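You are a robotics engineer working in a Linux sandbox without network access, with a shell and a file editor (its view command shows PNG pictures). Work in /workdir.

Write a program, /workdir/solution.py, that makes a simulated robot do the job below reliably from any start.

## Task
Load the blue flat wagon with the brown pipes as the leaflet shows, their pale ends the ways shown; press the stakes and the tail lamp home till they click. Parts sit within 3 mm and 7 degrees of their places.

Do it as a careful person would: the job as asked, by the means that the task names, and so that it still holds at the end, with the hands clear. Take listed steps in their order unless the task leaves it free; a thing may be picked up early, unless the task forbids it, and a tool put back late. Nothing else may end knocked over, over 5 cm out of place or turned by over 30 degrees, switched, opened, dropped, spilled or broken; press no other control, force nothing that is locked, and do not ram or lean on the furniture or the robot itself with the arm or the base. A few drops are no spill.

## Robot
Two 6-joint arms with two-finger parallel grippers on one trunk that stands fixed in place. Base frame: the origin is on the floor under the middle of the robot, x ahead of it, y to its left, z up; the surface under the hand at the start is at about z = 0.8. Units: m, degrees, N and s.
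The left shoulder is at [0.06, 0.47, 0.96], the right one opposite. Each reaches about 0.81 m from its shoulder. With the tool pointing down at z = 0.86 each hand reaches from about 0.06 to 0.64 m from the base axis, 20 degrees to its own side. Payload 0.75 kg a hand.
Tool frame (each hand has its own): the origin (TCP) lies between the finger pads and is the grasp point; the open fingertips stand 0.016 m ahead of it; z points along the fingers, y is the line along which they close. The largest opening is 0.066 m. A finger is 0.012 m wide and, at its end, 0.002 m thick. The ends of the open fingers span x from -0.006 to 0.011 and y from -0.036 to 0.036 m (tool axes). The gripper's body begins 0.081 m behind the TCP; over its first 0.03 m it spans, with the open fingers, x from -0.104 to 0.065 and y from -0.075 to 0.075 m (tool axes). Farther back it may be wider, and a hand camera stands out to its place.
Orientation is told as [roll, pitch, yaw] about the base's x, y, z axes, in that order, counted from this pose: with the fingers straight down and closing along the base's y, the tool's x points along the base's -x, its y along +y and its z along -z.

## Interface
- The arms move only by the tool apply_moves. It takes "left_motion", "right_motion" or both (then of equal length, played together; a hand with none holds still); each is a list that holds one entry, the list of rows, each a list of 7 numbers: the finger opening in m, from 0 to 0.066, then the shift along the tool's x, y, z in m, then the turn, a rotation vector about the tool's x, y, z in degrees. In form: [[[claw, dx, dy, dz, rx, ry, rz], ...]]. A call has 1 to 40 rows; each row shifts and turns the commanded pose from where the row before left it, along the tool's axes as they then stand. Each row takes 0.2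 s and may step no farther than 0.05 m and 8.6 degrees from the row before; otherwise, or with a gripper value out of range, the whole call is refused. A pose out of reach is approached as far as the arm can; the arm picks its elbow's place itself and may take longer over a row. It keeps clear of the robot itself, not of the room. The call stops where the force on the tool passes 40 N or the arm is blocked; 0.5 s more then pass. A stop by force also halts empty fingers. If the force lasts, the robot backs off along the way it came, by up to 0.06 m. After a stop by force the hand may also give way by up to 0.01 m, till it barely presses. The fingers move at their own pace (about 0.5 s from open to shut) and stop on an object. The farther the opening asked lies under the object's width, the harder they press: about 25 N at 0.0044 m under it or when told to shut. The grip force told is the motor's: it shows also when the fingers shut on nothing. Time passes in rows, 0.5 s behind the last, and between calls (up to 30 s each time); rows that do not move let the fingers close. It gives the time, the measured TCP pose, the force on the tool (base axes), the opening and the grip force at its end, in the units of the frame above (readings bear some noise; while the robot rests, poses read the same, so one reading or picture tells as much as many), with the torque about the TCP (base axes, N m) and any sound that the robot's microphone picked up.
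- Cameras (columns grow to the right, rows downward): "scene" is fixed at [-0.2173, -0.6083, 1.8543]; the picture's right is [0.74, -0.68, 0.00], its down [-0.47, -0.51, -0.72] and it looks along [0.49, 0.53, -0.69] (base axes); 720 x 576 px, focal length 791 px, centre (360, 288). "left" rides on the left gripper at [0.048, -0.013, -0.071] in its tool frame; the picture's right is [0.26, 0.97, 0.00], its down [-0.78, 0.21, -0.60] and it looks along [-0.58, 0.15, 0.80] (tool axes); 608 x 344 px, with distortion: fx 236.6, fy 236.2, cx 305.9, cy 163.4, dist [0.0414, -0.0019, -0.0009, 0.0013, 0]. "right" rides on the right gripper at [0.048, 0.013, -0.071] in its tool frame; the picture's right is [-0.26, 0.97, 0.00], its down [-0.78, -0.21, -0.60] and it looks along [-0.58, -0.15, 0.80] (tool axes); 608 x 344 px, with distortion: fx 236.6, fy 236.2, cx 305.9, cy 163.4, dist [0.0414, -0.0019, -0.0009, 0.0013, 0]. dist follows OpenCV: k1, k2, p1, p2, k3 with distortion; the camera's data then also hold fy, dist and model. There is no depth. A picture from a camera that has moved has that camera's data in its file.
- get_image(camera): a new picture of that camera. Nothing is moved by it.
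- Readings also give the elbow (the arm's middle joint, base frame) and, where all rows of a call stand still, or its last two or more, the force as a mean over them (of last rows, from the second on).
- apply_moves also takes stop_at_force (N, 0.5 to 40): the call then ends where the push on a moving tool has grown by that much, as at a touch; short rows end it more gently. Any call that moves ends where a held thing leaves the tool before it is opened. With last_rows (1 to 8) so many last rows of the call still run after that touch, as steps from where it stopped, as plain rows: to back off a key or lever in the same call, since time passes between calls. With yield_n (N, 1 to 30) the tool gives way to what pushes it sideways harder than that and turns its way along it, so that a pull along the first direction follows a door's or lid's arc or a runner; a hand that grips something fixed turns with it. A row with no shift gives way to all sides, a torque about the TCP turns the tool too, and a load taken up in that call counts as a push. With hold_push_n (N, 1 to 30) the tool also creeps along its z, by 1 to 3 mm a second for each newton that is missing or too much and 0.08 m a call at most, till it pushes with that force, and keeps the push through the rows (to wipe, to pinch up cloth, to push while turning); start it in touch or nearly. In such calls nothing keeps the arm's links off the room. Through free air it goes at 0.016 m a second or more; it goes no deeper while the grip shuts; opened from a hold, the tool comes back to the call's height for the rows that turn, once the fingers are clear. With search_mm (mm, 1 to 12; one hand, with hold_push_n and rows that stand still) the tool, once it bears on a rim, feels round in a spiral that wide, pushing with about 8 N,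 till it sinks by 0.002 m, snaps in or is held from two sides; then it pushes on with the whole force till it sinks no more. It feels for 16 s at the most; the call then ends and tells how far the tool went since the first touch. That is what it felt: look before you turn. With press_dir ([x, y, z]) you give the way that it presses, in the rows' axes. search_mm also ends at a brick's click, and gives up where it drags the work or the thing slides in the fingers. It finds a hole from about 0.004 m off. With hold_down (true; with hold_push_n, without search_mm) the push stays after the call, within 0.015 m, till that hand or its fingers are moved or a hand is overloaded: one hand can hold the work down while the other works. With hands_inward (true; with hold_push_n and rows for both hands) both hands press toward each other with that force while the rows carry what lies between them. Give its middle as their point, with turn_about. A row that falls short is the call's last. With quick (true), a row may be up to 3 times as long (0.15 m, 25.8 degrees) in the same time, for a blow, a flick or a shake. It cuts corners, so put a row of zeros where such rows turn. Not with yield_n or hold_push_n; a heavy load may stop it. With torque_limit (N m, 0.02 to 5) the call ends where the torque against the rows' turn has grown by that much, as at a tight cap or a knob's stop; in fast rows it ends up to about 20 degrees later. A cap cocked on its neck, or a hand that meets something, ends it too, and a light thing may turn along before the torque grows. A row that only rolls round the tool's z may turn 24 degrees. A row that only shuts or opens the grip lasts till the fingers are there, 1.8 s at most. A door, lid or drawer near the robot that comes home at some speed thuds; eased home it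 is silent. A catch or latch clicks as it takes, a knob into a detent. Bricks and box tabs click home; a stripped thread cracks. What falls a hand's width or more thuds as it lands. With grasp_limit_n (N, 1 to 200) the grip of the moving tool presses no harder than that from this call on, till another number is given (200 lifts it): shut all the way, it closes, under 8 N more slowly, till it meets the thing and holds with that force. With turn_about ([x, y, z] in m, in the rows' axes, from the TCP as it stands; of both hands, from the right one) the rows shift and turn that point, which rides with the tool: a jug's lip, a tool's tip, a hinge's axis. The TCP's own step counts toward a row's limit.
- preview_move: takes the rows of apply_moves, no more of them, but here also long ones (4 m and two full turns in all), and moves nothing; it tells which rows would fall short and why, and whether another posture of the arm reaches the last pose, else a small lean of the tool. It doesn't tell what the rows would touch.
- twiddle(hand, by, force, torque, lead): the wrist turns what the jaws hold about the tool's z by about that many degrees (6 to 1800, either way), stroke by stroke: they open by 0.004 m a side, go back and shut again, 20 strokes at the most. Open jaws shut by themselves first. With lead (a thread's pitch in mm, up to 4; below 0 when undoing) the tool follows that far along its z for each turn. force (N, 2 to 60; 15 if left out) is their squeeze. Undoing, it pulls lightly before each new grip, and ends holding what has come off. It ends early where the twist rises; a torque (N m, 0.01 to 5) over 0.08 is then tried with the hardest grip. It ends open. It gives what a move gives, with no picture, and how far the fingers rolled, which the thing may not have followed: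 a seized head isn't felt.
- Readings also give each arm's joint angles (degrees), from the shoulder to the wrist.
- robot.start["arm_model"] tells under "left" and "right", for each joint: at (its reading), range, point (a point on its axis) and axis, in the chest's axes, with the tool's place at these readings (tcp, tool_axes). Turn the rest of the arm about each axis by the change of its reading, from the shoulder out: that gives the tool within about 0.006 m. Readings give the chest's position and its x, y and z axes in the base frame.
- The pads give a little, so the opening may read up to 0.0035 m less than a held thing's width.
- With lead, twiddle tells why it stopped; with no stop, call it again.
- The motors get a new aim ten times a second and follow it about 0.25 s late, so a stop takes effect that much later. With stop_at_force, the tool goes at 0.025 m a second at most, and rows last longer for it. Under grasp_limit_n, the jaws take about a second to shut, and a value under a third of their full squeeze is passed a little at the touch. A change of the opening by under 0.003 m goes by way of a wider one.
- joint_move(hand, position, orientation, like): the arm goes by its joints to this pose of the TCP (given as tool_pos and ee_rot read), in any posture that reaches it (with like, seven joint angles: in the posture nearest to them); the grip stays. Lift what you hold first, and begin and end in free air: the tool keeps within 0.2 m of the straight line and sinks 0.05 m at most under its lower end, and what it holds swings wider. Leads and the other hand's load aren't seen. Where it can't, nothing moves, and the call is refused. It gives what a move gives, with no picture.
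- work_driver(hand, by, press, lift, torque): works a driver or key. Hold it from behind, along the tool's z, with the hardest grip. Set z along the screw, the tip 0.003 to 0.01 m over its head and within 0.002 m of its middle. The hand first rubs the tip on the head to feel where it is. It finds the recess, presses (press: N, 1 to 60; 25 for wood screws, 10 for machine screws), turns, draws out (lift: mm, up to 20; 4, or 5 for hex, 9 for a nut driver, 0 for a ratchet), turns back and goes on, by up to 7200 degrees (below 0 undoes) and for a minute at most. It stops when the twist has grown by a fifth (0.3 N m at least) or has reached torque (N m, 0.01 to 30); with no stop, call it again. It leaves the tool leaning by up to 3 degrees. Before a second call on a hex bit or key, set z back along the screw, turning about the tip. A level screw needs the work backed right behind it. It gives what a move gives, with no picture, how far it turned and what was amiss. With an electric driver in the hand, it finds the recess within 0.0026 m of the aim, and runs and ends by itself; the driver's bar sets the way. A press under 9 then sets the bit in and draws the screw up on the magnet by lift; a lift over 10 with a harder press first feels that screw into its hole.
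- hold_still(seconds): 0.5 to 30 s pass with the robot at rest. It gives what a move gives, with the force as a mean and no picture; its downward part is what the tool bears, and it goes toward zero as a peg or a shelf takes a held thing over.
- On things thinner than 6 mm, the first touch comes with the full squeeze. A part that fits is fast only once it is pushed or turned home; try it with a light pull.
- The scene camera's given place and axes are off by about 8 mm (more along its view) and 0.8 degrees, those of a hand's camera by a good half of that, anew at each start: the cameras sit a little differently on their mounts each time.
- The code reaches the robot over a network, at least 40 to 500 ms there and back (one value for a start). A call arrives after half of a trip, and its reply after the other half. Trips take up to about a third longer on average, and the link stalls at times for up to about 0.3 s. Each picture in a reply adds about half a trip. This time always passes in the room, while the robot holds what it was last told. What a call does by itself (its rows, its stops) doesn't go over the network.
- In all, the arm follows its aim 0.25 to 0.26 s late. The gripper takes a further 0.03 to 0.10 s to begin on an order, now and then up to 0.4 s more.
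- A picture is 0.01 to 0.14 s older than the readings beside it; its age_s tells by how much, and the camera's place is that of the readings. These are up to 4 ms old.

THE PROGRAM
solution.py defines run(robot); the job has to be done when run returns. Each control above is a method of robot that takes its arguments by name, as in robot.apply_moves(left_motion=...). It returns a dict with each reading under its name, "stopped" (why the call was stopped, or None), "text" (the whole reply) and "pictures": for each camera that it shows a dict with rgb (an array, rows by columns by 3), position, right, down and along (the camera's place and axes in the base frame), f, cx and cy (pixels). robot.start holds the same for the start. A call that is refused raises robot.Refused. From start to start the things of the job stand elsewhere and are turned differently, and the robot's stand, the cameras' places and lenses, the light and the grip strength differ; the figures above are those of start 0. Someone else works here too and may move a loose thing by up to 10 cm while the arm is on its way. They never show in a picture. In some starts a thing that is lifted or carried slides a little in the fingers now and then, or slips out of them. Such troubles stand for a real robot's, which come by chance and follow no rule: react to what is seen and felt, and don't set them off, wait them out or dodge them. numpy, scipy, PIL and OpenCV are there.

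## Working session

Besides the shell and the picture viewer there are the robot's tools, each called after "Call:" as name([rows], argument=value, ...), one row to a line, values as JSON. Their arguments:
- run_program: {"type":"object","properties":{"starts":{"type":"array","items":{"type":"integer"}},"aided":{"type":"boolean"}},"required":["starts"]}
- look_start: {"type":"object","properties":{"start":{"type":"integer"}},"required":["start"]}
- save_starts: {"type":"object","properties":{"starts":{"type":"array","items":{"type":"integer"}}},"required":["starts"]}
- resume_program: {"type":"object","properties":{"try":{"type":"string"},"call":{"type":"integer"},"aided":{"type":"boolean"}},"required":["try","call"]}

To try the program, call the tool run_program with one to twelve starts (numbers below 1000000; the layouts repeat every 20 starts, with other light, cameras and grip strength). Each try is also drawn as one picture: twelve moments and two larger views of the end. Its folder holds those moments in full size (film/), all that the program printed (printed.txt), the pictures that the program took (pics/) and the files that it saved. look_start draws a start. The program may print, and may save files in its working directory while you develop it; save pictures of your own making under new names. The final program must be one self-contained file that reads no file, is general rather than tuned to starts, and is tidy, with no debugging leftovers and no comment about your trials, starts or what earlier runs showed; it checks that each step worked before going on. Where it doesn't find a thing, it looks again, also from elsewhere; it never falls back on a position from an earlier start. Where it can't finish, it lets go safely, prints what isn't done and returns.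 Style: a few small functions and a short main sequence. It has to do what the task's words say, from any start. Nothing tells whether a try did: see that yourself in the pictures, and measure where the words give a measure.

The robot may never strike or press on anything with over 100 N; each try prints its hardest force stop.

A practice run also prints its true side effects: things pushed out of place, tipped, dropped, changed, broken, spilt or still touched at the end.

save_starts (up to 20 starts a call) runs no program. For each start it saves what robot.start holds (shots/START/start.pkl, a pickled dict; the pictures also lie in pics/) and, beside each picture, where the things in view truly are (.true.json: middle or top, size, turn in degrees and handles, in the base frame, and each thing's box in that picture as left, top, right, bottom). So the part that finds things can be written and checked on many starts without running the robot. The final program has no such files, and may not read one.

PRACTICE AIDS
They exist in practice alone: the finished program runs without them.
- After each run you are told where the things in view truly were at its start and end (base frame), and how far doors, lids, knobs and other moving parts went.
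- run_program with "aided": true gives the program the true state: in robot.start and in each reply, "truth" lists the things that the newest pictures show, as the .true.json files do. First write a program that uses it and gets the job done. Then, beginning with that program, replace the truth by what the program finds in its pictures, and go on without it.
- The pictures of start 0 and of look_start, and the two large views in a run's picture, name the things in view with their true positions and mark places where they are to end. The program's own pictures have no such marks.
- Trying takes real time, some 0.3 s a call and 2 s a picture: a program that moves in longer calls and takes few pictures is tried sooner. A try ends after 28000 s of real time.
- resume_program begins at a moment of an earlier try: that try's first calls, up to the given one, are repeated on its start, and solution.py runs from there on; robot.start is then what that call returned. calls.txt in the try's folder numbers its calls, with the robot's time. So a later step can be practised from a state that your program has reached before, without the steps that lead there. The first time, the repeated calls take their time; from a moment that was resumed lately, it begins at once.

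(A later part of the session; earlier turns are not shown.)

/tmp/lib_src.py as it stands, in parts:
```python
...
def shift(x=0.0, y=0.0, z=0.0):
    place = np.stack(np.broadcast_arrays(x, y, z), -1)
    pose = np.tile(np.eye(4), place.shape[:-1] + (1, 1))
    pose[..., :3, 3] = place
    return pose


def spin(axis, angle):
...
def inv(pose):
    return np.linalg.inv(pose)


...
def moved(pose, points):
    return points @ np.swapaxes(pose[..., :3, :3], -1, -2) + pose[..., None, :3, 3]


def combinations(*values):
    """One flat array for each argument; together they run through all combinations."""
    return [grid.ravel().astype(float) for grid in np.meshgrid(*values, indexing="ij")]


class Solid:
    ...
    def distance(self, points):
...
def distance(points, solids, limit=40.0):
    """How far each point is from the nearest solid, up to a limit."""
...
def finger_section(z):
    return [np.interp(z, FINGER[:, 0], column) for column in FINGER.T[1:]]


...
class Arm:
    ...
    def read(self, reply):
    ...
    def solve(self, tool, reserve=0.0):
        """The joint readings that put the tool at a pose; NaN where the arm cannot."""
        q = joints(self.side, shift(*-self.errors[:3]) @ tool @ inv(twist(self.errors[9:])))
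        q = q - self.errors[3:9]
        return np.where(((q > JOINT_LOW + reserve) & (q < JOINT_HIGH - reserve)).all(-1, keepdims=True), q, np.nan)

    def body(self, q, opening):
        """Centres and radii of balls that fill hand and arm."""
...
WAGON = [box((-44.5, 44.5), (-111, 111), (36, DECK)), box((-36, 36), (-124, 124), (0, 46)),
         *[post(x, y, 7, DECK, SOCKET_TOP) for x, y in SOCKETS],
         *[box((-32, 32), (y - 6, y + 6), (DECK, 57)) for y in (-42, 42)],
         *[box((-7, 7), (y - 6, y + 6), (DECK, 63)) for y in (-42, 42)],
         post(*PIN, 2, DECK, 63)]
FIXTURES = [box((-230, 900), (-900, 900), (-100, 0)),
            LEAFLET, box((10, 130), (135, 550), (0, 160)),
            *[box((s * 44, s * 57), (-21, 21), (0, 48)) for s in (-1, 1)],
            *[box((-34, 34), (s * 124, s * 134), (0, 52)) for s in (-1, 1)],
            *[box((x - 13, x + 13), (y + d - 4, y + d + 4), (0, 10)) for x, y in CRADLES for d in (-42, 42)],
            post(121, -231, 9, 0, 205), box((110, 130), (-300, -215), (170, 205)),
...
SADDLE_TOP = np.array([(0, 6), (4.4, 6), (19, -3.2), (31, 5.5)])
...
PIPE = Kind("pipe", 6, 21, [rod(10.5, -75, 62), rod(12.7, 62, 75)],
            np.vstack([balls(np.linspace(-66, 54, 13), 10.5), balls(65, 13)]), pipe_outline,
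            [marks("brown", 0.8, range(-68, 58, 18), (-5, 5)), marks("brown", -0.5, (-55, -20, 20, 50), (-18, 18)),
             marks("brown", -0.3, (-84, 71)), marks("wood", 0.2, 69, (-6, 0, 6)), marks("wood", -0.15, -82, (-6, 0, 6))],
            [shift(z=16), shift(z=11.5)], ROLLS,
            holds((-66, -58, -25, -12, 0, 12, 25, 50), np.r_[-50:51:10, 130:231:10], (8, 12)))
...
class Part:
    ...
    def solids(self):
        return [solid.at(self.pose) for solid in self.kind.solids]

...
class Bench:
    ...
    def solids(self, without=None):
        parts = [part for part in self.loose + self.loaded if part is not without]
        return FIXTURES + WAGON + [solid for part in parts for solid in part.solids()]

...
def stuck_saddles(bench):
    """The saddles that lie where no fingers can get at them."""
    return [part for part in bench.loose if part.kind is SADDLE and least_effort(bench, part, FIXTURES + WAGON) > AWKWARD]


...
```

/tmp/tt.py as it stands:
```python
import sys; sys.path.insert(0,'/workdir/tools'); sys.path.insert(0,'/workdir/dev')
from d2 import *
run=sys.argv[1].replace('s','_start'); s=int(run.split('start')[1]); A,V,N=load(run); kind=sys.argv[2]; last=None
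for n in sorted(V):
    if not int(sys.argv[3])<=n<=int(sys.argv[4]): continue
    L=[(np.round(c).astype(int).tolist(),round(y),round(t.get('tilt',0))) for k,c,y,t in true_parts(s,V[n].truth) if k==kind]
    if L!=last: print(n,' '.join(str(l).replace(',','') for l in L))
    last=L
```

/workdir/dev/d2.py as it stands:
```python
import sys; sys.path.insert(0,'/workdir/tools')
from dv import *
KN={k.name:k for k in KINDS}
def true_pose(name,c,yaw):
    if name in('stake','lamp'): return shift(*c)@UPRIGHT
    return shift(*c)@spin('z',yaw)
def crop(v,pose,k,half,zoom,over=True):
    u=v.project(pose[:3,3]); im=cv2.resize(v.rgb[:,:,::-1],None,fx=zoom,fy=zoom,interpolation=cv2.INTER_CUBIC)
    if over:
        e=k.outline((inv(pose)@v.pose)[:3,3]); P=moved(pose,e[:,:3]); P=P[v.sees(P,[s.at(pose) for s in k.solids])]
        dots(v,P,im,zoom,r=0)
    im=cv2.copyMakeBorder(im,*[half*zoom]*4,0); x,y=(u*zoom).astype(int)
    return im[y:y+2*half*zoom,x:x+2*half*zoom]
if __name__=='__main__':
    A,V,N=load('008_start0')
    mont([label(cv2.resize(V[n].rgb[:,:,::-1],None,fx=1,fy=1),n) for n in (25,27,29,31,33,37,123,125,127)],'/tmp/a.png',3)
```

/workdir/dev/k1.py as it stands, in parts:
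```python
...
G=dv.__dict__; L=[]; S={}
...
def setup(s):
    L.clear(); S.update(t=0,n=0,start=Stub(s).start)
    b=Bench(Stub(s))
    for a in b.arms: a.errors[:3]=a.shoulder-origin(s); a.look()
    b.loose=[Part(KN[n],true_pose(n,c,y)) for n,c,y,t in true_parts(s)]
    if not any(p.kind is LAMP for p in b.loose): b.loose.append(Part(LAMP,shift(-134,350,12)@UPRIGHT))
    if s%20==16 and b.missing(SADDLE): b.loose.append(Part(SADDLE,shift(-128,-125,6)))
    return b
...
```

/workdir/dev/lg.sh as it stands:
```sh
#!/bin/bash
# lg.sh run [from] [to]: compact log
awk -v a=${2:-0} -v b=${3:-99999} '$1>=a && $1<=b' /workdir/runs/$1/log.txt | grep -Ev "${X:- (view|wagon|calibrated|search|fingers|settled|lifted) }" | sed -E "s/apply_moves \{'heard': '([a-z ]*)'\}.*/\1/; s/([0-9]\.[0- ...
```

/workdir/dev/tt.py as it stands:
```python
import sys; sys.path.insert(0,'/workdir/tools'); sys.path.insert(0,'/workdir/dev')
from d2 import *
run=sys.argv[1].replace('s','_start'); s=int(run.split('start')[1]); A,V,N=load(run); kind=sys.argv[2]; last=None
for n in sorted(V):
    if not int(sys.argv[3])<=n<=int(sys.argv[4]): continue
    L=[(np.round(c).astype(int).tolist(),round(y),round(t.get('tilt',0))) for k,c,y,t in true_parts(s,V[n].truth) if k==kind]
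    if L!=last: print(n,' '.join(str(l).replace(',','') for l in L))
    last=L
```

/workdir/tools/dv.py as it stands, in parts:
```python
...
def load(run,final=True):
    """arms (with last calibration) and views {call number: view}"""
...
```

```bash
cd /workdir && for r in 46 48 52 54; do echo == $r; X=" (view|wagon|calibrated|search|fingers|settled|lifted|follow|overlay|local|mount|lower|found|inhand|before|gripped|ring|inspect) " W=130 dev/lg.sh 018_start$r | head -12; python dev/tt.py 018s$r saddle 70 260 | cut -c1-130 | head -8; done
```

```text
== 46
56 plan stake left 8.13 True [40.94 0 3.05] [-142.46 138.59 40.94] [-38 -42 92] [-0 1 0]
65 CAST left 4.99 [73.41 -76.95 5.09] [-.58 .81 -0] [-114 62 6] [-1 0 0]
70 SETBACK the place is out of reach
194 SETBACK the stake does not go in
212 plan stake left 9.65 True [24 0 0] [-142.45 92.2 40.14] [-38 -42 92] [-0 1 0]
220 CAST left 6.17 [80.35 -86.7 6.57] [-.59 .81 -0] [-142 62 6] [-1 0 0]
226 SETBACK the saddle is not where it was
239 CAST left 9.15 [72.81 -76.92 4.95] [-.59 .81 0] [-142 62 6] [-1 0 0]
244 SETBACK the place is out of reach
373 SETBACK the stake does not go in
391 plan stake left 10.62 True [40.94 0 3.05] [-142.67 184.6 40.02] [-38 -42 92] [-0 1 0]
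402 CAST left 4.95 [72.85 -76.9 6.02] [-.59 .81 0] [-142 62 6] [-1 0 0]
70 ([-126 19 6] 171 0) ([-128 -16 6] 0 0) ([73 -78 6] 126 0) ([-143 -78 6] -10 0)
== 48
59 plan stake left 9.04 True [24 0 0] [-142.88 138.18 41.21] [-38 -42 92] [-0 1 0]
68 CAST left 1.55 [-63.56 64.81 6.95] [-.33 .94 -0] [-142 -64 6] [1 0 0]
97 CAST left 5.64 [85.86 -3.49 5.61] [-.52 .86 -0] [-142 -64 6] [1 0 0]
237 SETBACK the stake does not go in
255 plan stake left 11.08 True [24 0 -0] [-142.75 91.6 40.81] [-38 -42 92] [-0 1 0]
267 CAST left 5.68 [87.53 -2.37 6.29] [-.45 .89 -0] [-142 -64 6] [1 0 0]
410 SETBACK the stake does not go in
423 astray left [-.22 1.04 -4.52 .05 2.25 -.71] [-5.3 7.2 -2.7]
430 plan stake left 11.01 True [24 0 0] [-142.89 184.49 40.65] [-38 -42 92] [-0 1 0]
437 blocked 9.79 [-3.2 .6 .6]
447 plan stake left 13 True [24 0 0] [-144.06 184.62 40.73] [-38 -42 92] [-0 1 0]
454 blocked 5.9 [-1.7 .3 .1]
70 ([-63 64 6] -70 0) ([86 -5 6] -59 0) ([-144 18 6] 45 0) ([-154 -113 6] -18 0)
84 ([-91 -11 6] -59 0) ([86 -5 6] -59 0) ([-144 18 6] 45 0) ([-154 -113 6] -18 0)
115 ([-91 -11 6] -59 0) ([88 -4 6] -64 0) ([-144 18 6] 45 0) ([-154 -113 6] -18 0)
== 52
56 plan stake left 9.08 True [33 0 0] [-142.41 92.18 41.04] [-38 -42 92] [-0 1 0]
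66 CAST left 5.6 [85.27 -100.48 5.11] [-.84 .55 -0] [-142 -120 6] [-1 0 0]
71 SETBACK the place is out of reach
78 CAST left 5.95 [84.06 -100.31 4.65] [-.83 .55 0] [-156 62 6] [-.5 -.87 0]
83 SETBACK the place is out of reach
83 SETBACK the place is out of reach
94 plan stake left 11.01 True [33 0 0] [-142.85 139.69 40.52] [-38 -42 92] [-0 1 0]
96 reply apply_moves {'stopped': 'stopped in row 15 (left hand): the held thing left the tool; the commanded pose is now the measu
100 SETBACK the left arm was stopped (stopped in row 15 (left hand): the held thing left the tool; the commanded pose is now the m
108 plan stake left 12.98 True [33 0 0] [-119.9 210.77 39.8] [-38 -42 92] [-0 1 0]
111 SETBACK the stake is not where it was
119 plan stake left 15.01 True [33 0 0] [-142.85 139.69 40.52] [-38 -42 92] [-0 1 0]
71 ([85 -101 6] -33 0) ([-128 -16 6] 0 0) ([-128 -64 6] 0 0) ([-99 18 6] -7 0)
138 ([81 -95 6] -28 0) ([-128 -16 6] 0 0) ([-128 -64 6] 0 0) ([-99 18 6] -7 0)
141 ([81 -96 6] -27 0) ([-128 -16 6] 0 0) ([-128 -64 6] 0 0) ([-99 18 6] -7 0)
== 54
55 plan stake left 2.61 True [24 0 0] [-142.2 92.04 39.64] [-38 -42 92] [-0 1 0]
64 CAST left 1.63 [73.02 -91.98 6.64] [-.47 .88 0] [-128 20 6] [-0 -1 0]
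109 reply snap
112 plan stake left .24 True [0 0 0] [-141.65 230.17 40.15] [38 -42 92] [-0 1 0]
128 reply snap
131 plan stake left .06 True [0 0 0] [-142.13 137.8 40.09] [38 42 92] [-0 1 0]
150 reply snap
153 plan stake left .05 True [0 0 0] [-141.66 184.86 39.71] [-38 42 92] [-0 1 0]
153 route 3 .16
169 reply snap
172 plan pipe left 1.3 True [0 0 0] [-162.66 -224.9 16.16] [19 0 67.6] [-0 1 -0]
189 slide -.73 [.14 -1.17 .31] [-6.1 3.9 -1]
71 ([-128 32 6] 0 0) ([-128 -16 6] 0 0) ([-128 -64 6] 0 0) ([73 -93 6] 118 0)
82 ([-128 32 6] 0 0) ([-128 -16 6] 0 0) ([-128 -64 6] 0 0) ([-141 24 14] -74 32)
115 ([-128 32 6] 0 0) ([-128 -16 6] 0 0) ([-128 -64 6] 0 0) ([-142 24 14] -75 32)
123 ([-128 32 6] 0 0) ([-128 -16 6] 0 0) ([-128 -64 6] 0 0) ([-142 24 14] -75 33)
134 ([-128 32 6] 0 0) ([-128 -16 6] 0 0) ([-128 -64 6] 0 0) ([-144 24 12] 270 35)
230 ([-129 32 6] -1 0) ([-1 -43 148] 0 1) ([-128 -64 6] 0 0) ([-6 -15 119] -82 69)
232 ([-129 32 6] -1 0) ([-1 -44 140] 0 0) ([-128 -64 6] 0 0) ([-7 -16 111] -81 68)
236 ([-129 32 6] -1 0) ([0 -44 144] 0 0) ([-128 -64 6] 0 0) ([0 -30 70] 269 16)
```

```bash
cd /workdir/dev && head -30 p5.py; echo ....; head -30 p7.py; echo ....; head -30 p8.py; cat ../src/a_geometry.py | sed -n 1,122p
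```

```text
import sys; sys.path.insert(0,'/workdir/tools'); sys.path.insert(0,'/workdir/dev')
from d2 import *
s=13
arms=[Arm(Stub(s),h) for h in('left','right')]
for a in arms: a.errors[:3]=a.shoulder-origin(s)
parts=[Part(KN[n],true_pose(n,c,y)) for n,c,y,t in true_parts(s)]
for p in parts:
    if p.kind is PIPE and p.pose[0,3]>80:
        sol=FIXTURES+WAGON+[x for o in parts if o is not p for x in o.solids()]
        print(p.pose[:3,3],p.pose[:3,0],[t for n,c,y,t in true_parts(s) if norm(c-p.pose[:3,3])<1])
        for arm in arms:
            c,ps=reach_costs(arm,p,sol,PIPE.holds,-4); hc=hold_costs(arm,PIPE); b=np.argsort(c+hc)[:3]
            for i in b:
                t=ps[i]@inv(PIPE.holds[i]); print(arm.name,'%.1f %.1f'%(c[i],hc[i]),(inv(PIPE.holds[i])@PADS)[:3,3],t[:3,2],t[:3,0],arm.solve(t).round())
        print([l.pose[:3,3].tolist() for l in layovers(PIPE,sol)])
....
import sys; sys.path.insert(0,'/workdir/tools'); sys.path.insert(0,'/workdir/dev')
from d2 import *
s=int(sys.argv[1]); ROLL=eval(sys.argv[2]); PL=eval(sys.argv[3])
arms=[Arm(Stub(s),h) for h in('left','right')]
for a in arms: a.errors[:3]=a.shoulder-origin(s)
pipes=[Part(PIPE,shift(x,y,16)@spin('z',-90)) for x,y in CRADLES]
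sol=FIXTURES+WAGON+[x for o in pipes for x in o.solids()]
pl,r,l,f=combinations(PL,ROLL,np.arange(-60,61,5),(0,180))
T=shift(x=pl)@spin('x',r)@spin('y',180+l)@spin('z',f)@shift(-3.6,0,-13)
tips=np.stack(combinations((-1.1,8.4),(-10,10),16),-1); T=shift(z=-4-moved(T,tips)[...,2].min(1))@T
def best(p):
    out=(-99,'')
    for arm in arms:
        tools=p@T
        q=arm.solve(np.stack([tools,tools@shift(z=-15),tools@shift(z=-32),shift(z=24)@tools]),np.array([3,4,6,3,4,4]))
        u=~np.isnan(q).any((0,2))
        if not u.any(): continue
        c,rr=arm.body(q[:,u],20); g=(distance(c,sol[1:],60.)-rr).min((0,2)); b=g.argmax()
        if g[b]>out[0]: out=(g[b],arm.name[0],l[u][b],r[u][b],pl[u][b])
    return out
if __name__=='__main__':
  for x in (72,80,88):
    print('x',x)
    for y in (80,50,20,-10,-40,-70,-100):
        print('%4d'%y,' '.join('%4.0f%1s'%best(shift(x,y,6)@spin('z',yaw))[:2] for yaw in (50,60,70,80,90,100,110,120,130,140)))
....
import sys; sys.path.insert(0,'/workdir/tools'); sys.path.insert(0,'/workdir/dev')
from d2 import *
s=int(sys.argv[1]); ROLL=eval(sys.argv[2]); PL=eval(sys.argv[3]); YS=eval(sys.argv[4]); YAWS=eval(sys.argv[5])
arms=[Arm(Stub(s),h) for h in('left','right')]
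for a in arms: a.errors[:3]=a.shoulder-origin(s)
pipes=[Part(PIPE,shift(x,y,16)@spin('z',-90)) for x,y in CRADLES]
sol=FIXTURES+WAGON+[x for o in pipes for x in o.solids()]
pl,r,l,f=combinations(PL,ROLL,np.arange(-60,61,3),(0,180))
T=shift(x=pl)@spin('x',r)@spin('y',180+l)@spin('z',f)@shift(-3.6,0,-13)
tips=np.stack(combinations((-1.1,8.4),(-10,10),16),-1); T=shift(z=-4-moved(T,tips)[...,2].min(1))@T
def best(p):
    out=(-99,'',0,0,0,'')
    if (distance(moved(p,SADDLE.balls[:,:3]),sol[1:])-7.5).min()<0: return (-88,'',0,0,0,'')
    for arm in arms:
        tools=p@T
        q=arm.solve(np.stack([tools,tools@shift(z=-15),tools@shift(z=-32),shift(z=24)@tools]),np.array([3,4,6,3,4,4]))
        u=~np.isnan(q).any((0,2))
        if not u.any(): continue
        c,rr=arm.body(q[:,u],20); G=(distance(c,sol[1:],60.)-rr).min(0); g=G.min(1); b=g.argmax(); k=G[b].argmin()
        if g[b]>out[0]: out=(g[b],arm.name[0],l[u][b],r[u][b],pl[u][b],'F' if k<72 else 'R' if k<84 else 'C' if k<86 else 'M' if k<90 else 'A')
    return out
print('    ',' '.join('%9d'%y for y in YAWS))
for x in (72,82,92):
    print('x',x)
    for y in YS:
        print('%4d'%y,' '.join('%4.0f%1s%1s%3.0f'%(b[0],b[1],b[5],b[2]) if b[0]>-9 else ' '*9 for yaw in YAWS for b in [best(shift(x,y,6)@spin('z',yaw))]))
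"""Loads the pipe wagon as its leaflet shows.

Lengths are in mm and angles in degrees. Poses are 4x4 matrices in the wagon's frame: the origin
is on the loading board under the wagon's middle, y runs along the wagon away from its lamp pin,
z is up. Each arm finds its own place and joint errors in that frame by looking at the wagon.
"""
import contextlib
import copy
import itertools
from dataclasses import dataclass, replace

import cv2
import numpy as np
from scipy.ndimage import gaussian_filter1d
from scipy.spatial.transform import Rotation


class Setback(Exception):
    """A step did not work out."""


def report(setback):
    print(f"Setback: {setback}.")
    note("SETBACK", str(setback))  # DBG


# ---------------------------------------------------------------- poses and solids

X, Y, Z = np.eye(3)


def shift(x=0.0, y=0.0, z=0.0):
    place = np.stack(np.broadcast_arrays(x, y, z), -1)
    pose = np.tile(np.eye(4), place.shape[:-1] + (1, 1))
    pose[..., :3, 3] = place
    return pose


def spin(axis, angle):
    angle = np.radians(angle)
    i, j = {"x": (1, 2), "y": (2, 0), "z": (0, 1)}[axis]
    pose = np.tile(np.eye(4), np.shape(angle) + (1, 1))
    pose[..., i, i] = pose[..., j, j] = np.cos(angle)
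    pose[..., j, i], pose[..., i, j] = np.sin(angle), -np.sin(angle)
    return pose


def twist(step):
    """The pose for a shift followed by a rotation vector."""
    step = np.array(step, float)
    pose = shift(step[..., 0], step[..., 1], step[..., 2])
    pose[..., :3, :3] = Rotation.from_rotvec(step[..., 3:], degrees=True).as_matrix()
    return pose


def untwist(pose):
    turn = Rotation.from_matrix(pose[..., :3, :3].copy()).as_rotvec(degrees=True)
    return np.concatenate([pose[..., :3, 3], turn], -1)


def inv(pose):
    return np.linalg.inv(pose)


def norm(vector):
    return np.linalg.norm(vector, axis=-1)


def unit(vector):
    return vector / (norm(vector)[..., None] + 1e-12)


def moved(pose, points):
    return points @ np.swapaxes(pose[..., :3, :3], -1, -2) + pose[..., None, :3, 3]


def combinations(*values):
    """One flat array for each argument; together they run through all combinations."""
    return [grid.ravel().astype(float) for grid in np.meshgrid(*values, indexing="ij")]


class Solid:
    """A box, or a cylinder about its z axis."""

    def __init__(self, pose, half, is_round=False):
        self.pose, self.half, self.is_round = pose, np.array(half, float), is_round
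        self.extent = np.abs(pose[:3, :3]) @ self.half

    def at(self, pose):
        return Solid(pose @ self.pose, self.half, self.is_round)

    def distance(self, points):
        local = np.abs((points - self.pose[:3, 3]) @ self.pose[:3, :3])
        if self.is_round:
            over = np.stack([norm(local[..., :2]), local[..., 2]], -1) - self.half[1:]
        else:
            over = local - self.half
        return norm(np.maximum(over, 0)) + np.minimum(over.max(-1), 0)


def box(*spans):
    spans = np.array(spans, float)
    return Solid(shift(*spans.mean(1)), np.abs(spans[:, 1] - spans[:, 0]) / 2)


def post(x, y, radius, low, high):
    return Solid(shift(x, y, (low + high) / 2), [radius, radius, (high - low) / 2], True)


def distance(points, solids, limit=40.0):
    """How far each point is from the nearest solid, up to a limit."""
    flat = points.reshape(-1, 3)
    result = np.full(len(flat), limit)
    x, y, z = np.ascontiguousarray(flat.T)
    for solid in solids:
        (cx, cy, cz), (rx, ry, rz) = solid.pose[:3, 3], solid.extent + limit
        near = np.flatnonzero((abs(z - cz) < rz) & (abs(y - cy) < ry) & (abs(x - cx) < rx))
        if len(near):
            result[near] = np.minimum(result[near], solid.distance(flat[near]))
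    return result.reshape(points.shape[:-1])
```

```bash
cd /workdir/dev && cat > g1.py <<'E'
from k1 import *
import builtins; P=builtins.print
pl,r,l,f,w=combinations((-38,-25,0,25,38),(-30,-20,-10,0,10,20,30),np.arange(-66,67,6),(0,180),(-50,-25,0,25,50))
m=(abs(pl)==38)|(w==0); pl,r,l,f,w=[v[m] for v in (pl,r,l,f,w)]
T=shift(x=pl)@spin('z',w)@spin('x',r)@spin('y',180+l)@spin('z',f)@shift(-3.6,0,-13)
tips=np.stack(combinations((-1.1,8.4),(-10,10),16),-1); T=shift(z=-4.5-moved(T,tips)[...,2].min(1))@T
def best(b,p,sol,op=20):
    out=[]
    for arm in b.arms:
        tools=p@T
        q=arm.solve(np.stack([tools,tools@shift(z=-15),shift(z=20)@tools]),np.array([2,3,4,2,3,3]))
        u=~np.isnan(q).any((0,2))
        if not u.any(): continue
        c,rr=arm.body(q[:,u],op); G=(distance(c,sol[1:],60.)-rr).min(0); g=G.min(1)
        for lim in (0,10,30):
            gg=np.where(abs(r[u])<=lim,g,-99); k=gg.argmax(); j=G[k].argmin()
            out.append((gg[k],arm.name[0],pl[u][k],l[u][k],r[u][k],w[u][k],'F' if j<72 else 'R' if j<84 else 'C' if j<86 else 'M' if j<90 else 'A'))
    return out
if __name__=='__main__':
  for s in map(int,sys.argv[1:]):
    b=setup(s)
    for sad in stuck_saddles(b):
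        P(s,sad.pose[:2,3].round(),' | '.join('%.1f %s p%.0f l%.0f r%.0f w%.0f %s'%o for o in best(b,sad.pose,b.solids(sad)) if o[0]>-12))
E
time python g1.py 0 1 6 7 8 9 10 12 14 19
```

```text
0 [76. 17.] 0.5 l p-38 l18 r0 w50 F | 0.9 l p-38 l18 r10 w50 F | 2.1 l p-38 l18 r20 w50 A
0 [ 52. -84.] -6.0 r p-38 l-36 r0 w0 F | -6.0 r p-38 l-36 r0 w0 F | -1.1 r p-38 l-12 r-30 w50 F
1 [ 86. -45.] -8.6 l p-38 l-24 r0 w50 A | 0.0 l p-38 l18 r10 w-50 F | 5.7 l p-38 l6 r20 w-50 A | -10.7 r p38 l48 r10 w25 F | -7.2 r p38 l42 r30 w50 C
6 [ 73. -78.] -11.0 l p-25 l30 r0 w0 M | -11.0 l p-25 l30 r0 w0 M | -11.0 l p-25 l30 r0 w0 M | -11.3 r p-38 l-42 r0 w-50 R | 0.3 r p-38 l-30 r-10 w-50 F | 2.7 r p-38 l6 r-30 w25 C
7 [85. -6.] -0.8 l p38 l12 r0 w50 A | 0.8 l p38 l-6 r-10 w-25 F | 0.8 l p38 l-6 r-10 w-25 F
8 [-63.  64.] 3.2 l p-38 l12 r0 w-50 R | 10.4 l p-38 l36 r10 w-25 F | 13.6 l p-38 l0 r30 w50 C
8 [86. -5.] 1.5 l p38 l-24 r0 w50 M | 10.9 l p38 l-18 r-10 w50 F | 10.9 l p38 l-18 r-10 w50 F
9 [-56. -83.] 1.2 l p-38 l48 r0 w50 F | 5.2 l p-38 l-18 r-10 w-50 F | 5.2 l p-38 l-18 r-10 w-50 F | 3.4 r p-38 l-36 r0 w-25 F | 6.1 r p-38 l-30 r-10 w-25 F | 6.1 r p-38 l-30 r-10 w-25 F
10 [77. -5.] 8.0 l p38 l0 r0 w-50 A | 8.0 l p38 l0 r0 w-50 A | 8.0 l p38 l0 r0 w-50 A | -10.4 r p-38 l-42 r-10 w25 F | -7.3 r p-38 l-18 r30 w-50 F
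12 [  85. -101.] -9.6 l p0 l-30 r-10 w0 C | -9.3 l p-25 l-24 r-30 w0 F | -0.8 r p38 l-36 r0 w50 F | -0.8 r p38 l-36 r0 w50 F | 4.6 r p25 l-12 r30 w0 F
14 [ 73. -93.] 5.8 l p-38 l18 r0 w25 F | 8.6 l p-38 l18 r10 w50 F | 11.7 l p-38 l12 r20 w50 C | 4.8 r p-38 l-24 r-10 w-50 F | 4.8 r p-38 l-24 r-10 w-50 F
19 [ 72. -70.] -1.5 l p-38 l18 r0 w0 F | -0.3 l p-38 l30 r-10 w-25 F | 0.2 l p-38 l18 r20 w50 F | 3.0 r p-38 l-30 r0 w-25 F | 3.0 r p-38 l-30 r0 w-25 F | 3.0 r p-38 l-30 r0 w-25 F
real	0m9.350s
user	0m11.934s
sys	0m0.582s
```

```bash
cd /workdir/dev && cat > g2.py <<'E'
from k1 import *
import builtins; P=builtins.print
l,f=combinations(np.arange(-66,67,4),(0,180))
T=spin('y',180+l)@spin('z',f)@shift(-3.6,0,-14)
tips=np.stack(combinations((-1.1,8.4),(-10,10),16),-1); T=shift(z=3-moved(T,tips)[...,2].min(1))@T
def best(b,p,sol,op=19):
    out=(-99,'')
    for arm in b.arms:
        tools=p@T
        q=arm.solve(np.stack([tools,tools@shift(z=-12),shift(z=20)@tools]),np.array([2,3,4,2,3,3]))
        u=~np.isnan(q).any((0,2))
        if not u.any(): continue
        c,rr=arm.body(q[:,u],op); G=(distance(c,sol[1:],60.)-rr).min(0); g=G.min(1); k=g.argmax(); j=G[k].argmin()
        if g[k]>out[0]: out=(g[k],arm.name[0]+('F' if j<72 else 'R' if j<84 else 'C' if j<86 else 'M' if j<90 else 'A'))
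    return out
s=int(sys.argv[1]); b=setup(s); sol=FIXTURES+WAGON+[x for p in b.loose if p.kind is PIPE for x in p.solids()]
YAWS=range(0,180,15)
P('    ',' '.join('%4d'%y for y in YAWS))
for x in eval(sys.argv[2]):
    P('x',x)
    for y in eval(sys.argv[3]):
        P('%4d'%y,' '.join('%2.0f%2s'%(min(o[0],9),o[1]) if o[0]>-3 else '  . ' for yaw in YAWS for o in [best(b,shift(x,y)@spin('z',yaw),sol)]))
E
time python g2.py 0 "(65,80,95)" "range(60,-141,-20)"
```

```text
        0   15   30   45   60   75   90  105  120  135  150  165
x 65
  60   .    .    .    .    .    .    .    .    .    .    .    . 
  40   .    .    .    .    .    .    .    .    .    .    .    . 
  20   .    .    .    .    .    .    .    .    .    .    .    . 
   0   .    .    .    .    .    .    .    .    .    .    .    . 
 -20   .    .    .    .    .    .    .    .    .    .    .    . 
 -40   .    .    .    .    .    .    .    .    .    .    .    . 
 -60   .    .    .    .    .    .    .    .    .    .    .    . 
 -80   .    .    .    .    .    .    .    .    .    .    .    . 
-100   .    .    .    .    .    .    .    .    .    .    .    . 
-120   .    .    .    .    .  -2rF -2rR   .    .    .    .    . 
-140   .    .    .    .    .    .    .    .    .    .    .    . 
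x 80
  60   .    .  -1lF   .    .    .    .    .    .    .    .    . 
  40 -3lF -0lF   .    .    .    .    .    .    .    .    .    . 
  20   .    .    .    .    .    .    .    .    .    .    .    . 
   0   .    .    .    .    .    .    .    .    .    .    .    . 
 -20   .    .    .    .    .    .    .    .    .    .    .    . 
 -40   .    .    .    .    .    .    .    .    .    .    .    . 
 -60   .    .    .    .    .    .    .    .    .    .    .    . 
 -80   .    .    .    .    .    .    .    .    .    .    .    . 
-100   .    .    .    .    .  -2rR   .    .    .    .    .    . 
-120   .    .    .    .   3rR   .    .    .    .    .    .    . 
-140   .    .    .    .    .    .    .    .    .    .    .    . 
x 95
  60   .   1lC  7lF   .    .    .    .    .    .    .    .    . 
  40  7lF  6lF   .    .    .    .    .    .    .    .   4lA  3lF
  20  3lF  1lF   .    .    .    .    .    .    .  -2lF -2lF  0lF
   0 -1lF   .    .    .    .    .    .    .  -3lF   .    .    . 
 -20   .    .    .    .    .    .    .    .    .    .    .  -2lF
 -40   .    .    .    .    .    .    .    .    .  -3lF   .    . 
 -60   .    .    .    .    .    .    .    .    .    .    .    . 
 -80   .    .    .    .    .    .    .    .    .    .    .    . 
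-100   .    .    .    .   0rR   .    .    .    .    .    .    . 
-120   .    .  -0rF  4rF   .    .    .    .    .    .    .    . 
-140   .  -3rF  2rF   .    .    .    .    .    .    .    .    . 
real	0m2.953s
user	0m2.447s
sys	0m0.223s
```

```bash
cd /workdir/dev && cat > g3.py <<'E'
from k1 import *
import builtins; P=builtins.print
a,z=combinations(np.arange(0,360,15),(-6,-3,0,3,5.8))
S=[np.c_[x+7.5*np.cos(np.radians(a)),7.5*np.sin(np.radians(a)),z] for x in (-38,38)]
x,y,u=combinations(np.arange(-34,35,2),(-6.9,6.9),(0,.33,.66,1)); S.append(np.c_[x,y,-6+u*(np.interp(abs(x),*SADDLE_TOP.T)+6)]); S=np.vstack(S)
def make(PL,RS,LS,WS,HS,margin=2.2):
    pl,r,l,f,w,h=combinations(PL,RS,LS,(0,180),WS,HS)
    T=shift(x=pl)@spin('z',w)@spin('x',r)@spin('y',180+l)@spin('z',f)@shift(-3.6,0,-13)
    op=np.full(len(T),22.)
    for it in range(3):
        tips=np.stack(combinations((-1.1,8.4),(-1,1),16),-1)*np.stack([1+0*op,op/2+1,1+0*op],-1)[:,None]
        low=(np.einsum('nij,nkj->nki',T[:,:3,:3],tips)+T[:,None,:3,3])[...,2].min(1)
        T=T@shift(z=(-6+h-low)/T[:,2,2])
        p=moved(inv(T),S); lo,hi,_,_=finger_section(p[...,2])
        m=(p[...,2]<17.5)&(p[...,0]>lo-1.5)&(p[...,0]<hi+1.5)
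        y0,y1=np.where(m,p[...,1],99).min(1),np.where(m,p[...,1],-99).max(1)
        ok=m.any(1); T=T@shift(y=np.where(ok,(y0+y1)/2,0)); op=np.where(ok,y1-y0+2*margin,22)
    p=moved(inv(T),S); lo,hi,_,_=finger_section(p[...,2])
    m=(p[...,2]<14)&(p[...,0]>lo+1)&(p[...,0]<hi-1)
    i0,i1=np.where(m,p[...,1],99).argmin(1),np.where(m,p[...,1],-99).argmax(1); n=np.arange(len(T))
    span=p[n,i1,1]-p[n,i0,1]
    ok&=m.any(1)&(span>13)&(span>op-2*margin-3.5)
    return [v[ok] for v in (T,op,pl,r,l,f,w,h,span)]
T,op,pl,r,l,f,w,h,span=make((-42,-39,-36,-30,-20,0,20,30,36,39,42),range(-36,37,6),np.arange(-60,61,6),range(-45,46,9),(1,3.5))
P(len(T))
def best(b,p,sol):
    out=[]
    for arm in b.arms:
        tools=p@T
        q=arm.solve(np.stack([tools,tools@shift(z=-15),shift(z=20)@tools]),np.array([2,3,4,2,3,3]))
        u=np.flatnonzero(~np.isnan(q).any((0,2)))
        if not len(u): continue
        G=np.zeros((len(u),104)); o=np.ceil(op[u]*2)/2; G=None
        for oo in np.unique(o):
            c,rr=arm.body(q[:,u[o==oo]],oo); g=(distance(c,sol[1:],60.)-rr).min(0)
            if G is None: G=np.zeros((len(u),g.shape[1]))
            G[o==oo]=g
        g=G.min(1)
        for rl,wl in ((12,18),(24,27),(36,45)):
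            gg=np.where((abs(r[u])<=rl)&(abs(w[u])<=wl),g,-99); k=gg.argmax(); j=G[k].argmin(); i=u[k]
            out.append((gg[k],arm.name[0],pl[i],l[i],r[i],w[i],op[i],'F' if j<72 else 'R' if j<84 else 'C' if j<86 else 'M' if j<90 else 'A'))
    return out
if __name__=='__main__':
  for s in map(int,sys.argv[1:]):
    b=setup(s)
    for sad in stuck_saddles(b):
        P(s,sad.pose[:2,3].round(),' | '.join('%.1f %s p%.0f l%.0f r%.0f w%.0f o%.0f %s'%o for o in best(b,sad.pose,b.solids(sad)) if o[0]>-7))
E
time python g3.py 0 1 6 7 8 9 10 12 14 19
```

```text
bash:  9221 Killed                     python g3.py 0 1 6 7 8 9 10 12 14 19

real	0m5.934s
user	0m2.211s
sys	0m3.077s
```

```bash
cd /workdir/dev && python - <<'E'
s=open('g3.py').read()
s=s.replace("T,op,pl,r,l,f,w,h,span=make((-42,-39,-36,-30,-20,0,20,30,36,39,42),range(-36,37,6),np.arange(-60,61,6),range(-45,46,9),(1,3.5))",
"""if not os.path.exists('/tmp/g3.pkl'):
    pickle.dump([np.concatenate(v) for v in zip(*[make(p,rr,np.arange(-60,61,6),range(-45,46,9),(1,3.5)) for p in (-42,-39,-36,-30,-20,0,20,30,36,39,42) for rr in range(-36,37,6)])],open('/tmp/g3.pkl','wb'))
T,op,pl,r,l,f,w,h,span=pickle.load(open('/tmp/g3.pkl','rb'))""").replace("import builtins;","import builtins,pickle;")
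open('g3.py','w').write(s)
E
time python g3.py 0 1 6 7 8 9 10 12 14 19
```

```text
42528
0 [76. 17.] -1.7 l p-39 l18 r6 w18 o22 F | 0.8 l p-39 l18 r12 w27 o24 A | 4.1 l p-42 l18 r12 w45 o27 F
0 [ 52. -84.] 0.8 r p-39 l-36 r-12 w18 o20 F | 0.8 r p-42 l-30 r-18 w27 o22 F | 0.8 r p-42 l-30 r-18 w27 o22 F
1 [ 86. -45.] -5.3 l p0 l-24 r12 w18 o22 F | 3.9 l p-42 l-6 r18 w-9 o20 F | 4.7 l p-39 l6 r18 w-45 o26 F | -4.3 r p20 l24 r-24 w-45 o21 F
6 [ 73. -78.] -4.3 l p-39 l30 r18 w36 o28 C | -0.4 r p-36 l-24 r-24 w-27 o23 F | 4.9 r p-42 l18 r-24 w36 o24 F
7 [85. -6.] 3.1 l p42 l6 r-12 w0 o20 F | 3.1 l p42 l6 r-12 w0 o20 F | 3.1 l p42 l6 r-12 w0 o20 F
8 [-63.  64.] 7.4 l p-36 l24 r12 w-18 o22 F | 11.5 l p-42 l42 r18 w-27 o23 C | 11.5 l p-42 l42 r18 w-27 o23 C
8 [86. -5.] 5.1 l p39 l-18 r6 w9 o20 F | 5.2 l p36 l-24 r-12 w27 o25 C | 10.7 l p39 l-18 r-6 w45 o29 F
9 [-56. -83.] 2.5 l p-42 l-12 r-12 w-18 o20 F | 6.9 l p-39 l-18 r-18 w-18 o21 F | 6.9 l p-39 l-18 r-18 w-18 o21 F | 7.8 r p-39 l-30 r-12 w-18 o20 F | 7.8 r p-39 l-30 r-12 w-18 o20 F | 7.8 r p-39 l-30 r-12 w-18 o20 F
10 [77. -5.] 2.2 l p42 l0 r-6 w-18 o21 R | 4.2 l p39 l-6 r0 w-27 o23 R | 8.2 l p39 l0 r0 w-45 o27 R | -6.6 r p-20 l-24 r24 w-45 o21 F
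12 [  85. -101.] -1.6 r p39 l-24 r24 w18 o23 F | -1.6 r p39 l-24 r24 w18 o23 F
14 [ 73. -93.] 7.3 l p-39 l18 r6 w18 o22 F | 10.6 l p-42 l18 r12 w27 o23 F | 11.7 l p-39 l18 r12 w36 o26 F | -4.6 r p0 l-36 r-12 w-18 o22 M | 0.6 r p-39 l-18 r-18 w-27 o23 F | 4.3 r p-42 l-24 r-12 w-45 o25 F
19 [ 72. -70.] 1.1 l p-30 l18 r0 w-9 o20 R | 1.2 l p-42 l18 r12 w27 o23 C | 3.7 l p-42 l12 r12 w45 o27 F | 3.8 r p-39 l-36 r-12 w-9 o20 F | 3.8 r p-39 l-36 r-12 w-9 o20 F | 3.8 r p-39 l-36 r-12 w-9 o20 F
real	1m20.060s
user	1m46.662s
sys	0m2.676s
```

```bash
cd /workdir && grep -n "holds((" old/src_013/e_parts.py; cat tools/ed.py; cat build.sh; cat src/x_dev.py; sed -n 1,169p src/b_vision.py | sed -n 95,169p; sed -n 1,25p src/y_hook.py
```

```text
90:             holds((0, 14, 28), np.arange(34, 147, 7), (8, 16.5)))
96:            holds((-66, -58, -25, -12, 0, 12, 25, 50), np.r_[-50:51:10, 130:231:10], (8, 12)))
def sub(f,a,b):
    s=open('/workdir/src/'+f).read(); assert s.count(a)==1,(f,a[:60],s.count(a)); open('/workdir/src/'+f,'w').write(s.replace(a,b))
def cut(f,a,b,new):
    """replace from the start of a up to (not including) b"""
    s=open('/workdir/src/'+f).read(); assert s.count(a)==1,(f,a,s.count(a)); i=s.index(a); j=s.index(b,i+1) if b else len(s); open('/workdir/src/'+f,'w').write(s[:i]+new+s[j:])
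#!/bin/bash
# build.sh [experiment]: dev build; build.sh final: strips DBG lines
cd /workdir/src
if [ "$1" = final ]; then cat [a-w]_*.py | grep -v '# DBG$' > ../solution.py; else cat [a-w]_*.py x_dev.py $1 > ../solution.py; fi
python -m py_compile ../solution.py && wc -l ../solution.py
# ---------------------------------------------------------------- development only
import pickle, time, traceback
NOTES = []
LOGFILE = None
CURRENT = {}
def fmt(x):
    if isinstance(x, (np.ndarray, list, tuple)) and np.asarray(x).dtype != object and np.asarray(x).dtype.kind in 'fi':
        return '[' + ' '.join('%.2f' % v for v in np.ravel(x)) + ']'
    return '%.2f' % x if isinstance(x, (float, np.floating)) else str(x)
def note(kind, *a):
    global LOGFILE
    if LOGFILE is None: LOGFILE = open('log.txt', 'w'); CURRENT['pkl'] = open('notes.pkl', 'wb')
    rb = CURRENT.get('robot')
    if kind == 'view':
        v = a[1]; v.number = rb.n
        rec = (kind, a[0], dict(rgb=v.rgb, q=v.q, width=v.width, pose=v.pose, n=rb.n, truth=rb.truth, **v.lens)); a = (a[0], v.pose[:3, 3], v.pose[:3, 2])
    else: rec = (kind, *a)
    try: pickle.dump(rec, CURRENT['pkl']); CURRENT['pkl'].flush()
    except Exception: pass
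    if kind not in ('mount', 'overlay') and (kind != 'follow' or a[-1]):
        LOGFILE.write('%d %.0f %s %s\n' % (rb.n if rb else 0, rb.t if rb else 0, kind, ' '.join(fmt(x) for x in a))); LOGFILE.flush()
class Spy:
    def __init__(self, robot):
        self.robot, self.start, self.Refused, self.n, self.t, self.truth = robot, robot.start, robot.Refused, 0, 0, robot.start.get('truth')
        CURRENT['robot'] = self
    def __getattr__(self, name):
        def call(**k):
            r = getattr(self.robot, name)(**k); self.n += 1; self.t = r.get('time', self.t); self.truth = r.get('truth', self.truth)
            odd = {key: v for key, v in r.items() if not key.startswith(('left', 'right', 'chest')) and key not in ('text', 'pictures', 'truth', 'time') and v}
            if odd: note('reply', name, odd, [l for l in r['text'].split('\n') if not l.startswith(('left_', 'right_', 'chest', 'time', 'left joints', 'right joints'))])
            return r
        return call
    level = gaussian_filter1d(colours, 1.5, 1)
    response = np.maximum(np.einsum("nmc,nc->nm", 2 * rise[:, 5:-5] / (level[:, :-10] + level[:, 10:]), edges[:, 9:12]), 0)
    before, here, after = response[:, :-2], response[:, 1:-1], response[:, 2:]
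    is_peak = (here >= before) & (here > after)
    peaks = offsets[6:-6] + is_peak * 0.25 * (before - after) / np.minimum(before + after - 2 * here, -1e-9)
    votes = is_peak * np.minimum(here, 0.7) ** 2 * np.exp(-0.5 * (peaks / blur) ** 2)
    total = votes.sum(1)
    pull = np.einsum("ni,nij->nj", across, slope)
    jacobian = np.hstack([pull, np.radians(np.cross(edges[:, :3], pull)), is_step])
    return (votes * peaks).sum(1) / (total + 1e-9), total / (total + 0.15), jacobian


class Fit:
    """Moves outlines onto pictures, from a guess that may be off by `spread` in its own axes.

    Blur makes things look a little fatter or thinner than they are; that is fitted too.
    """

    def __init__(self, sights, guess, spread, blurs=COARSE, start=None):
        prior = np.diag(1 / np.square([*spread, 0.4]))
        sights = [(view, edges) for view, edges in sights if len(edges)]
        self.pose = guess if start is None else start
        self.support, self.share, self.thinning, information = 0.0, 0.0, 0.0, 0.0
        for blur in blurs if sights else ():
            matches = [match(view, edges, self.pose, blur, self.thinning) for view, edges in sights]
            error, weight, jacobian = map(np.concatenate, zip(*matches))
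            trust = weight / (1 + len(weight) / 25) / min(blur, 1) ** 2 * 4
            information = jacobian.T @ (jacobian * trust[:, None])
            drift = np.r_[untwist(inv(guess) @ self.pose), self.thinning]
            step = np.linalg.solve(information + prior, jacobian.T @ (trust * error) - prior @ drift)
            self.pose, self.thinning = self.pose @ twist(step[:6]), np.clip(self.thinning + step[6], -1.2, 1.2)
            self.support, self.share = weight.sum(), weight.mean()
        self.covariance = np.linalg.inv(information + prior)[:6, :6]


class ColourMap:
    """How much each pixel of a view looks like each material, and how far its ray goes."""

    def __init__(self, view, tint, solids):
        self.view = view
        red, yellow = np.moveaxis(-np.diff(view.logarithm()) - tint, -1, 0)
        maps = {"yellow": np.clip((yellow - red - 0.18) / 0.2, 0, 1),
                "red": np.clip((red - yellow - 0.33) / 0.2, 0, 1)}
        maps["brown"] = np.clip((red - 0.7 * yellow - 0.06) / 0.08, 0, 1) * (1 - maps["red"])
        maps["wood"] = np.clip((red + yellow - 0.08) / 0.15, 0, 1) * np.clip(1 - sum(maps.values()), 0, 1)
        self.maps = {name: cv2.GaussianBlur(np.uint8(255 * image), (0, 0), 1) for name, image in maps.items()}
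        lens, (rows, columns) = view.lens, view.free.shape
        matrix = np.array([(lens["f"], 0, lens["cx"]), (0, lens["fy"], lens["cy"]), (0, 0, 1)])
        pixels = np.stack(np.meshgrid(np.arange(1.5, columns, 4), np.arange(1.5, rows, 4)), -1)
        flat = cv2.undistortPoints(pixels.reshape(-1, 1, 2), matrix, np.array(lens["dist"]))[:, 0]
        rays, depth = unit(np.c_[flat, np.ones(len(flat))]) @ view.pose[:3, :3].T, np.zeros(len(flat))
        for _ in range(24):
            depth += distance(view.pose[:3, 3] + depth[:, None] * rays, solids, 50.0)
        self.depth = view.free * cv2.resize(depth.reshape(pixels.shape[:2]).astype(np.float32), (columns, rows))

    def clearness(self, points, pixels):
        span = norm(points - self.view.pose[:3, 3])
        return (span < sample(self.depth, pixels) * 1.02) * np.minimum(200 / span, 1.2) ** 3

    def erase(self, centres, radii):
        sizes = self.view.lens["f"] * (radii + 1.5) / np.maximum((centres - self.view.pose[:3, 3]) @ self.view.pose[:3, 2], 50)
        for pixel, size in zip(np.clip(self.view.project(centres), -3e3, 3e3), sizes):
            for image in self.maps.values():
                cv2.circle(image, np.int32(pixel).tolist(), int(size) + 1, 0, -1)


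def evidence(maps, colour, points):
    """How much points have a colour in the pictures that show them."""
    total, weights = 0.0, 0.06
    for colours in maps:
        pixels = colours.view.project(points)
        weight = colours.clearness(points, pixels)
        total, weights = total + weight * sample(colours.maps[colour], pixels) / 255, weights + weight
    return total / weights


def ring_cost(arm, stake, solids, holds, motions):
    poses = stake.pose @ STAKE.turns
    tools = poses[:, None] @ inv(holds)
    tilt = np.degrees(np.arccos(np.clip(-tools[..., 2, 2], -1, 1)))
    costs, usable = np.square(tilt / 45), tilt < 70
    for stage, motion in enumerate(motions):
        q = arm.solve((motion @ tools)[usable], JOINT_RESERVE * (1 - 0.6 * (len(holds) == 1)))
        usable[usable] = reached = ~np.isnan(q[:, 0])
        q = q[reached]
        centres, radii = arm.body(q, 14)
        gaps = distance(centres, solids, 60.0) - radii - np.clip(np.r_[10 - arm.balls[:, 2], np.full(11, 200)] / 30, 0, 8)
        strain = np.square(np.maximum(60 - q[:, 2], 0) / 15) + np.square(np.maximum(30 - q[:, 4], 0) / 12)
        costs[usable] += (strain + np.square(q[:, 3] / 70) + np.square(q[:, 5] / 150) + np.exp(-np.minimum(gaps, 20) / 2).sum(1) / 2) / len(motions)
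        usable[usable] = gaps.min(1) > 0
    costs = np.where(usable, costs, OUT_OF_REACH)
    return costs.min(0), poses[costs.argmin(0)]

def hook_motions(pose, over):
    ring = moved(pose, np.array([[38., 0, 0]]))[0]; far = moved(pose, np.array([[-38., 0, 0]]))[0]
    drag = shift(x=max(108 - ring[0], 0)) if over else shift(x=max(75 - ring[0], 0) * (ring[0] > 0))
    there = moved(drag, ring[None])[0]
    sink = shift(z=-8 * over) @ drag
    tip = shift(*there) @ twist((0, 0, 0, *(15 * unit(np.cross(Z, there - far))))) @ shift(*-there) @ sink
    return ring, [shift(z=24), np.eye(4), drag, sink, tip, shift(z=35) @ tip, shift(z=75) @ tip]
```

```bash
cd /workdir && X=" (view|wagon|calibrated|search|fingers|settled|lifted|follow|overlay|local|mount|lower|slide|reply) " W=140 dev/lg.sh 018_start49 | grep -E "pipe|SETBACK" | head -50; X=" (view|wagon|calibrated|search|fingers|settled|lifted|follow|overlay|local|mount|lower|slide|reply) " W=140 dev/lg.sh 018_start54 0 90 | grep -E "saddle|SETBACK"
```

```text
57 found pipe [-115.1 -225.43 15.68] [-0 -1 -0] .82 .72 .92
57 found pipe [-68.16 -225.31 16.73] [-0 -1 -0] .82 .73 .78
57 found pipe [-162.07 -225.14 15.68] [0 -1 -0] .82 .71 1
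57 found pipe [-21.17 -225.32 17.11] [-0 -1 -0] .8 .73 .98
57 found pipe [25.9 -213.48 17] [0 1 -.01] .74 .59 .95
57 found pipe [72.88 -225.51 17.12] [0 -1 -.01] .72 .7 1
146 plan pipe left 3.62 True [-1.37 0 3.76] [-162.07 -225.14 15.68] [19 0 67.6] [-0 1 -0]
149 before pipe [-.04 1.05 -.12] .69 .74
168 inspect left pipe [-.68 -.58 .13] [.1 0 .36] .75 .74
168 plan pipe left 3.11 True [-66 0 -0] [-115.1 -225.43 15.68] [-19 0 67.6] [-0 1 -0]
171 before pipe [-.22 .96 -.15] .7 1
192 inspect left pipe [.5 .76 .25] [.12 0 -.05] .74 1
265 plan pipe right 4.47 True [-66 0 -0] [-68.16 -225.31 16.73] [19 0 94.2] [0 1 0]
268 before pipe [-.01 -.28 .05] .74 .37
289 inspect left pipe [-.72 -.08 .01] [.05 -0 .02] .76 .54
289 plan pipe right 3.07 True [0 0 -0] [25.9 -213.48 17] [-19 0 94.2] [-0 1 -0]
293 before pipe [.69 -4.71 -.79] .51 .81
313 inspect left pipe [.4 9.33 .19] [-.37 -0 -.14] .55 .88
313 plan pipe left .56 True [0 0 0] [-19 9.33 94.2] [-19 0 94.2] [0 1 0]
316 before pipe [1.88 -4.67 .28] .66 .58
330 inspect left pipe [.92 -2.45 .64] [.16 -.02 -1.51] .52 .92
330 plan pipe left .55 True [0 0 0] [-19 -2.45 94.2] [-19 0 94.2] [0 1 0]
333 before pipe [2.06 -1.73 .07] .66 .58
344 inspect left pipe [1.09 -2.38 -.05] [.09 -.01 -.76] .51 .93
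344 plan pipe left .55 True [0 0 0] [-19 -2.38 94.2] [-19 0 94.2] [0 1 0]
347 before pipe [2 .06 -.04] .68 .58
362 inspect left pipe [1.12 1.24 .91] [.09 -.03 -1.73] .5 .99
417 plan pipe right 3.89 True [0 0 0] [72.88 -225.51 17.12] [19 0 120.8] [-0 1 -0]
421 before pipe [.56 .48 -.04] .67 .85
439 inspect right pipe [-.68 .95 -.02] [-.21 .01 .94] .71 .54
439 plan pipe right 3.14 True [12 0 -0] [-21.17 -225.32 17.11] [-19 0 120.8] [0 1 0]
442 before pipe [.48 1.41 .35] .65 .86
459 inspect right pipe [.7 .1 .88] [.11 0 -.15] .68 1
55 found saddle [-127.72 -62.83 6.56] [1 -0 0] .95 .65 1
55 found saddle [-127.87 33.42 6.32] [1 0 0] .94 .66 1
55 found saddle [-127.74 -14.81 6.03] [1 0 0] .94 .67 1
55 found saddle [73.02 -91.98 6.64] [-.47 .88 0] .91 .65 1
66 inspect left saddle [-.2 .2 .14] [-.43 -.23 .1] .72 .58
82 inspect left saddle [-7.48 4.09 -.4] [-.97 .01 .07] .23 .94
85 inspect right saddle [-7.2 5.52 -.19] [2.52 .06 -.01] .26 .89
90 found saddle [-197.12 -91.54 6.38] [0 1 0] .45 .31 .74
90 found saddle [-194.32 148.9 7.04] [.04 1 0] .44 .32 .44
```

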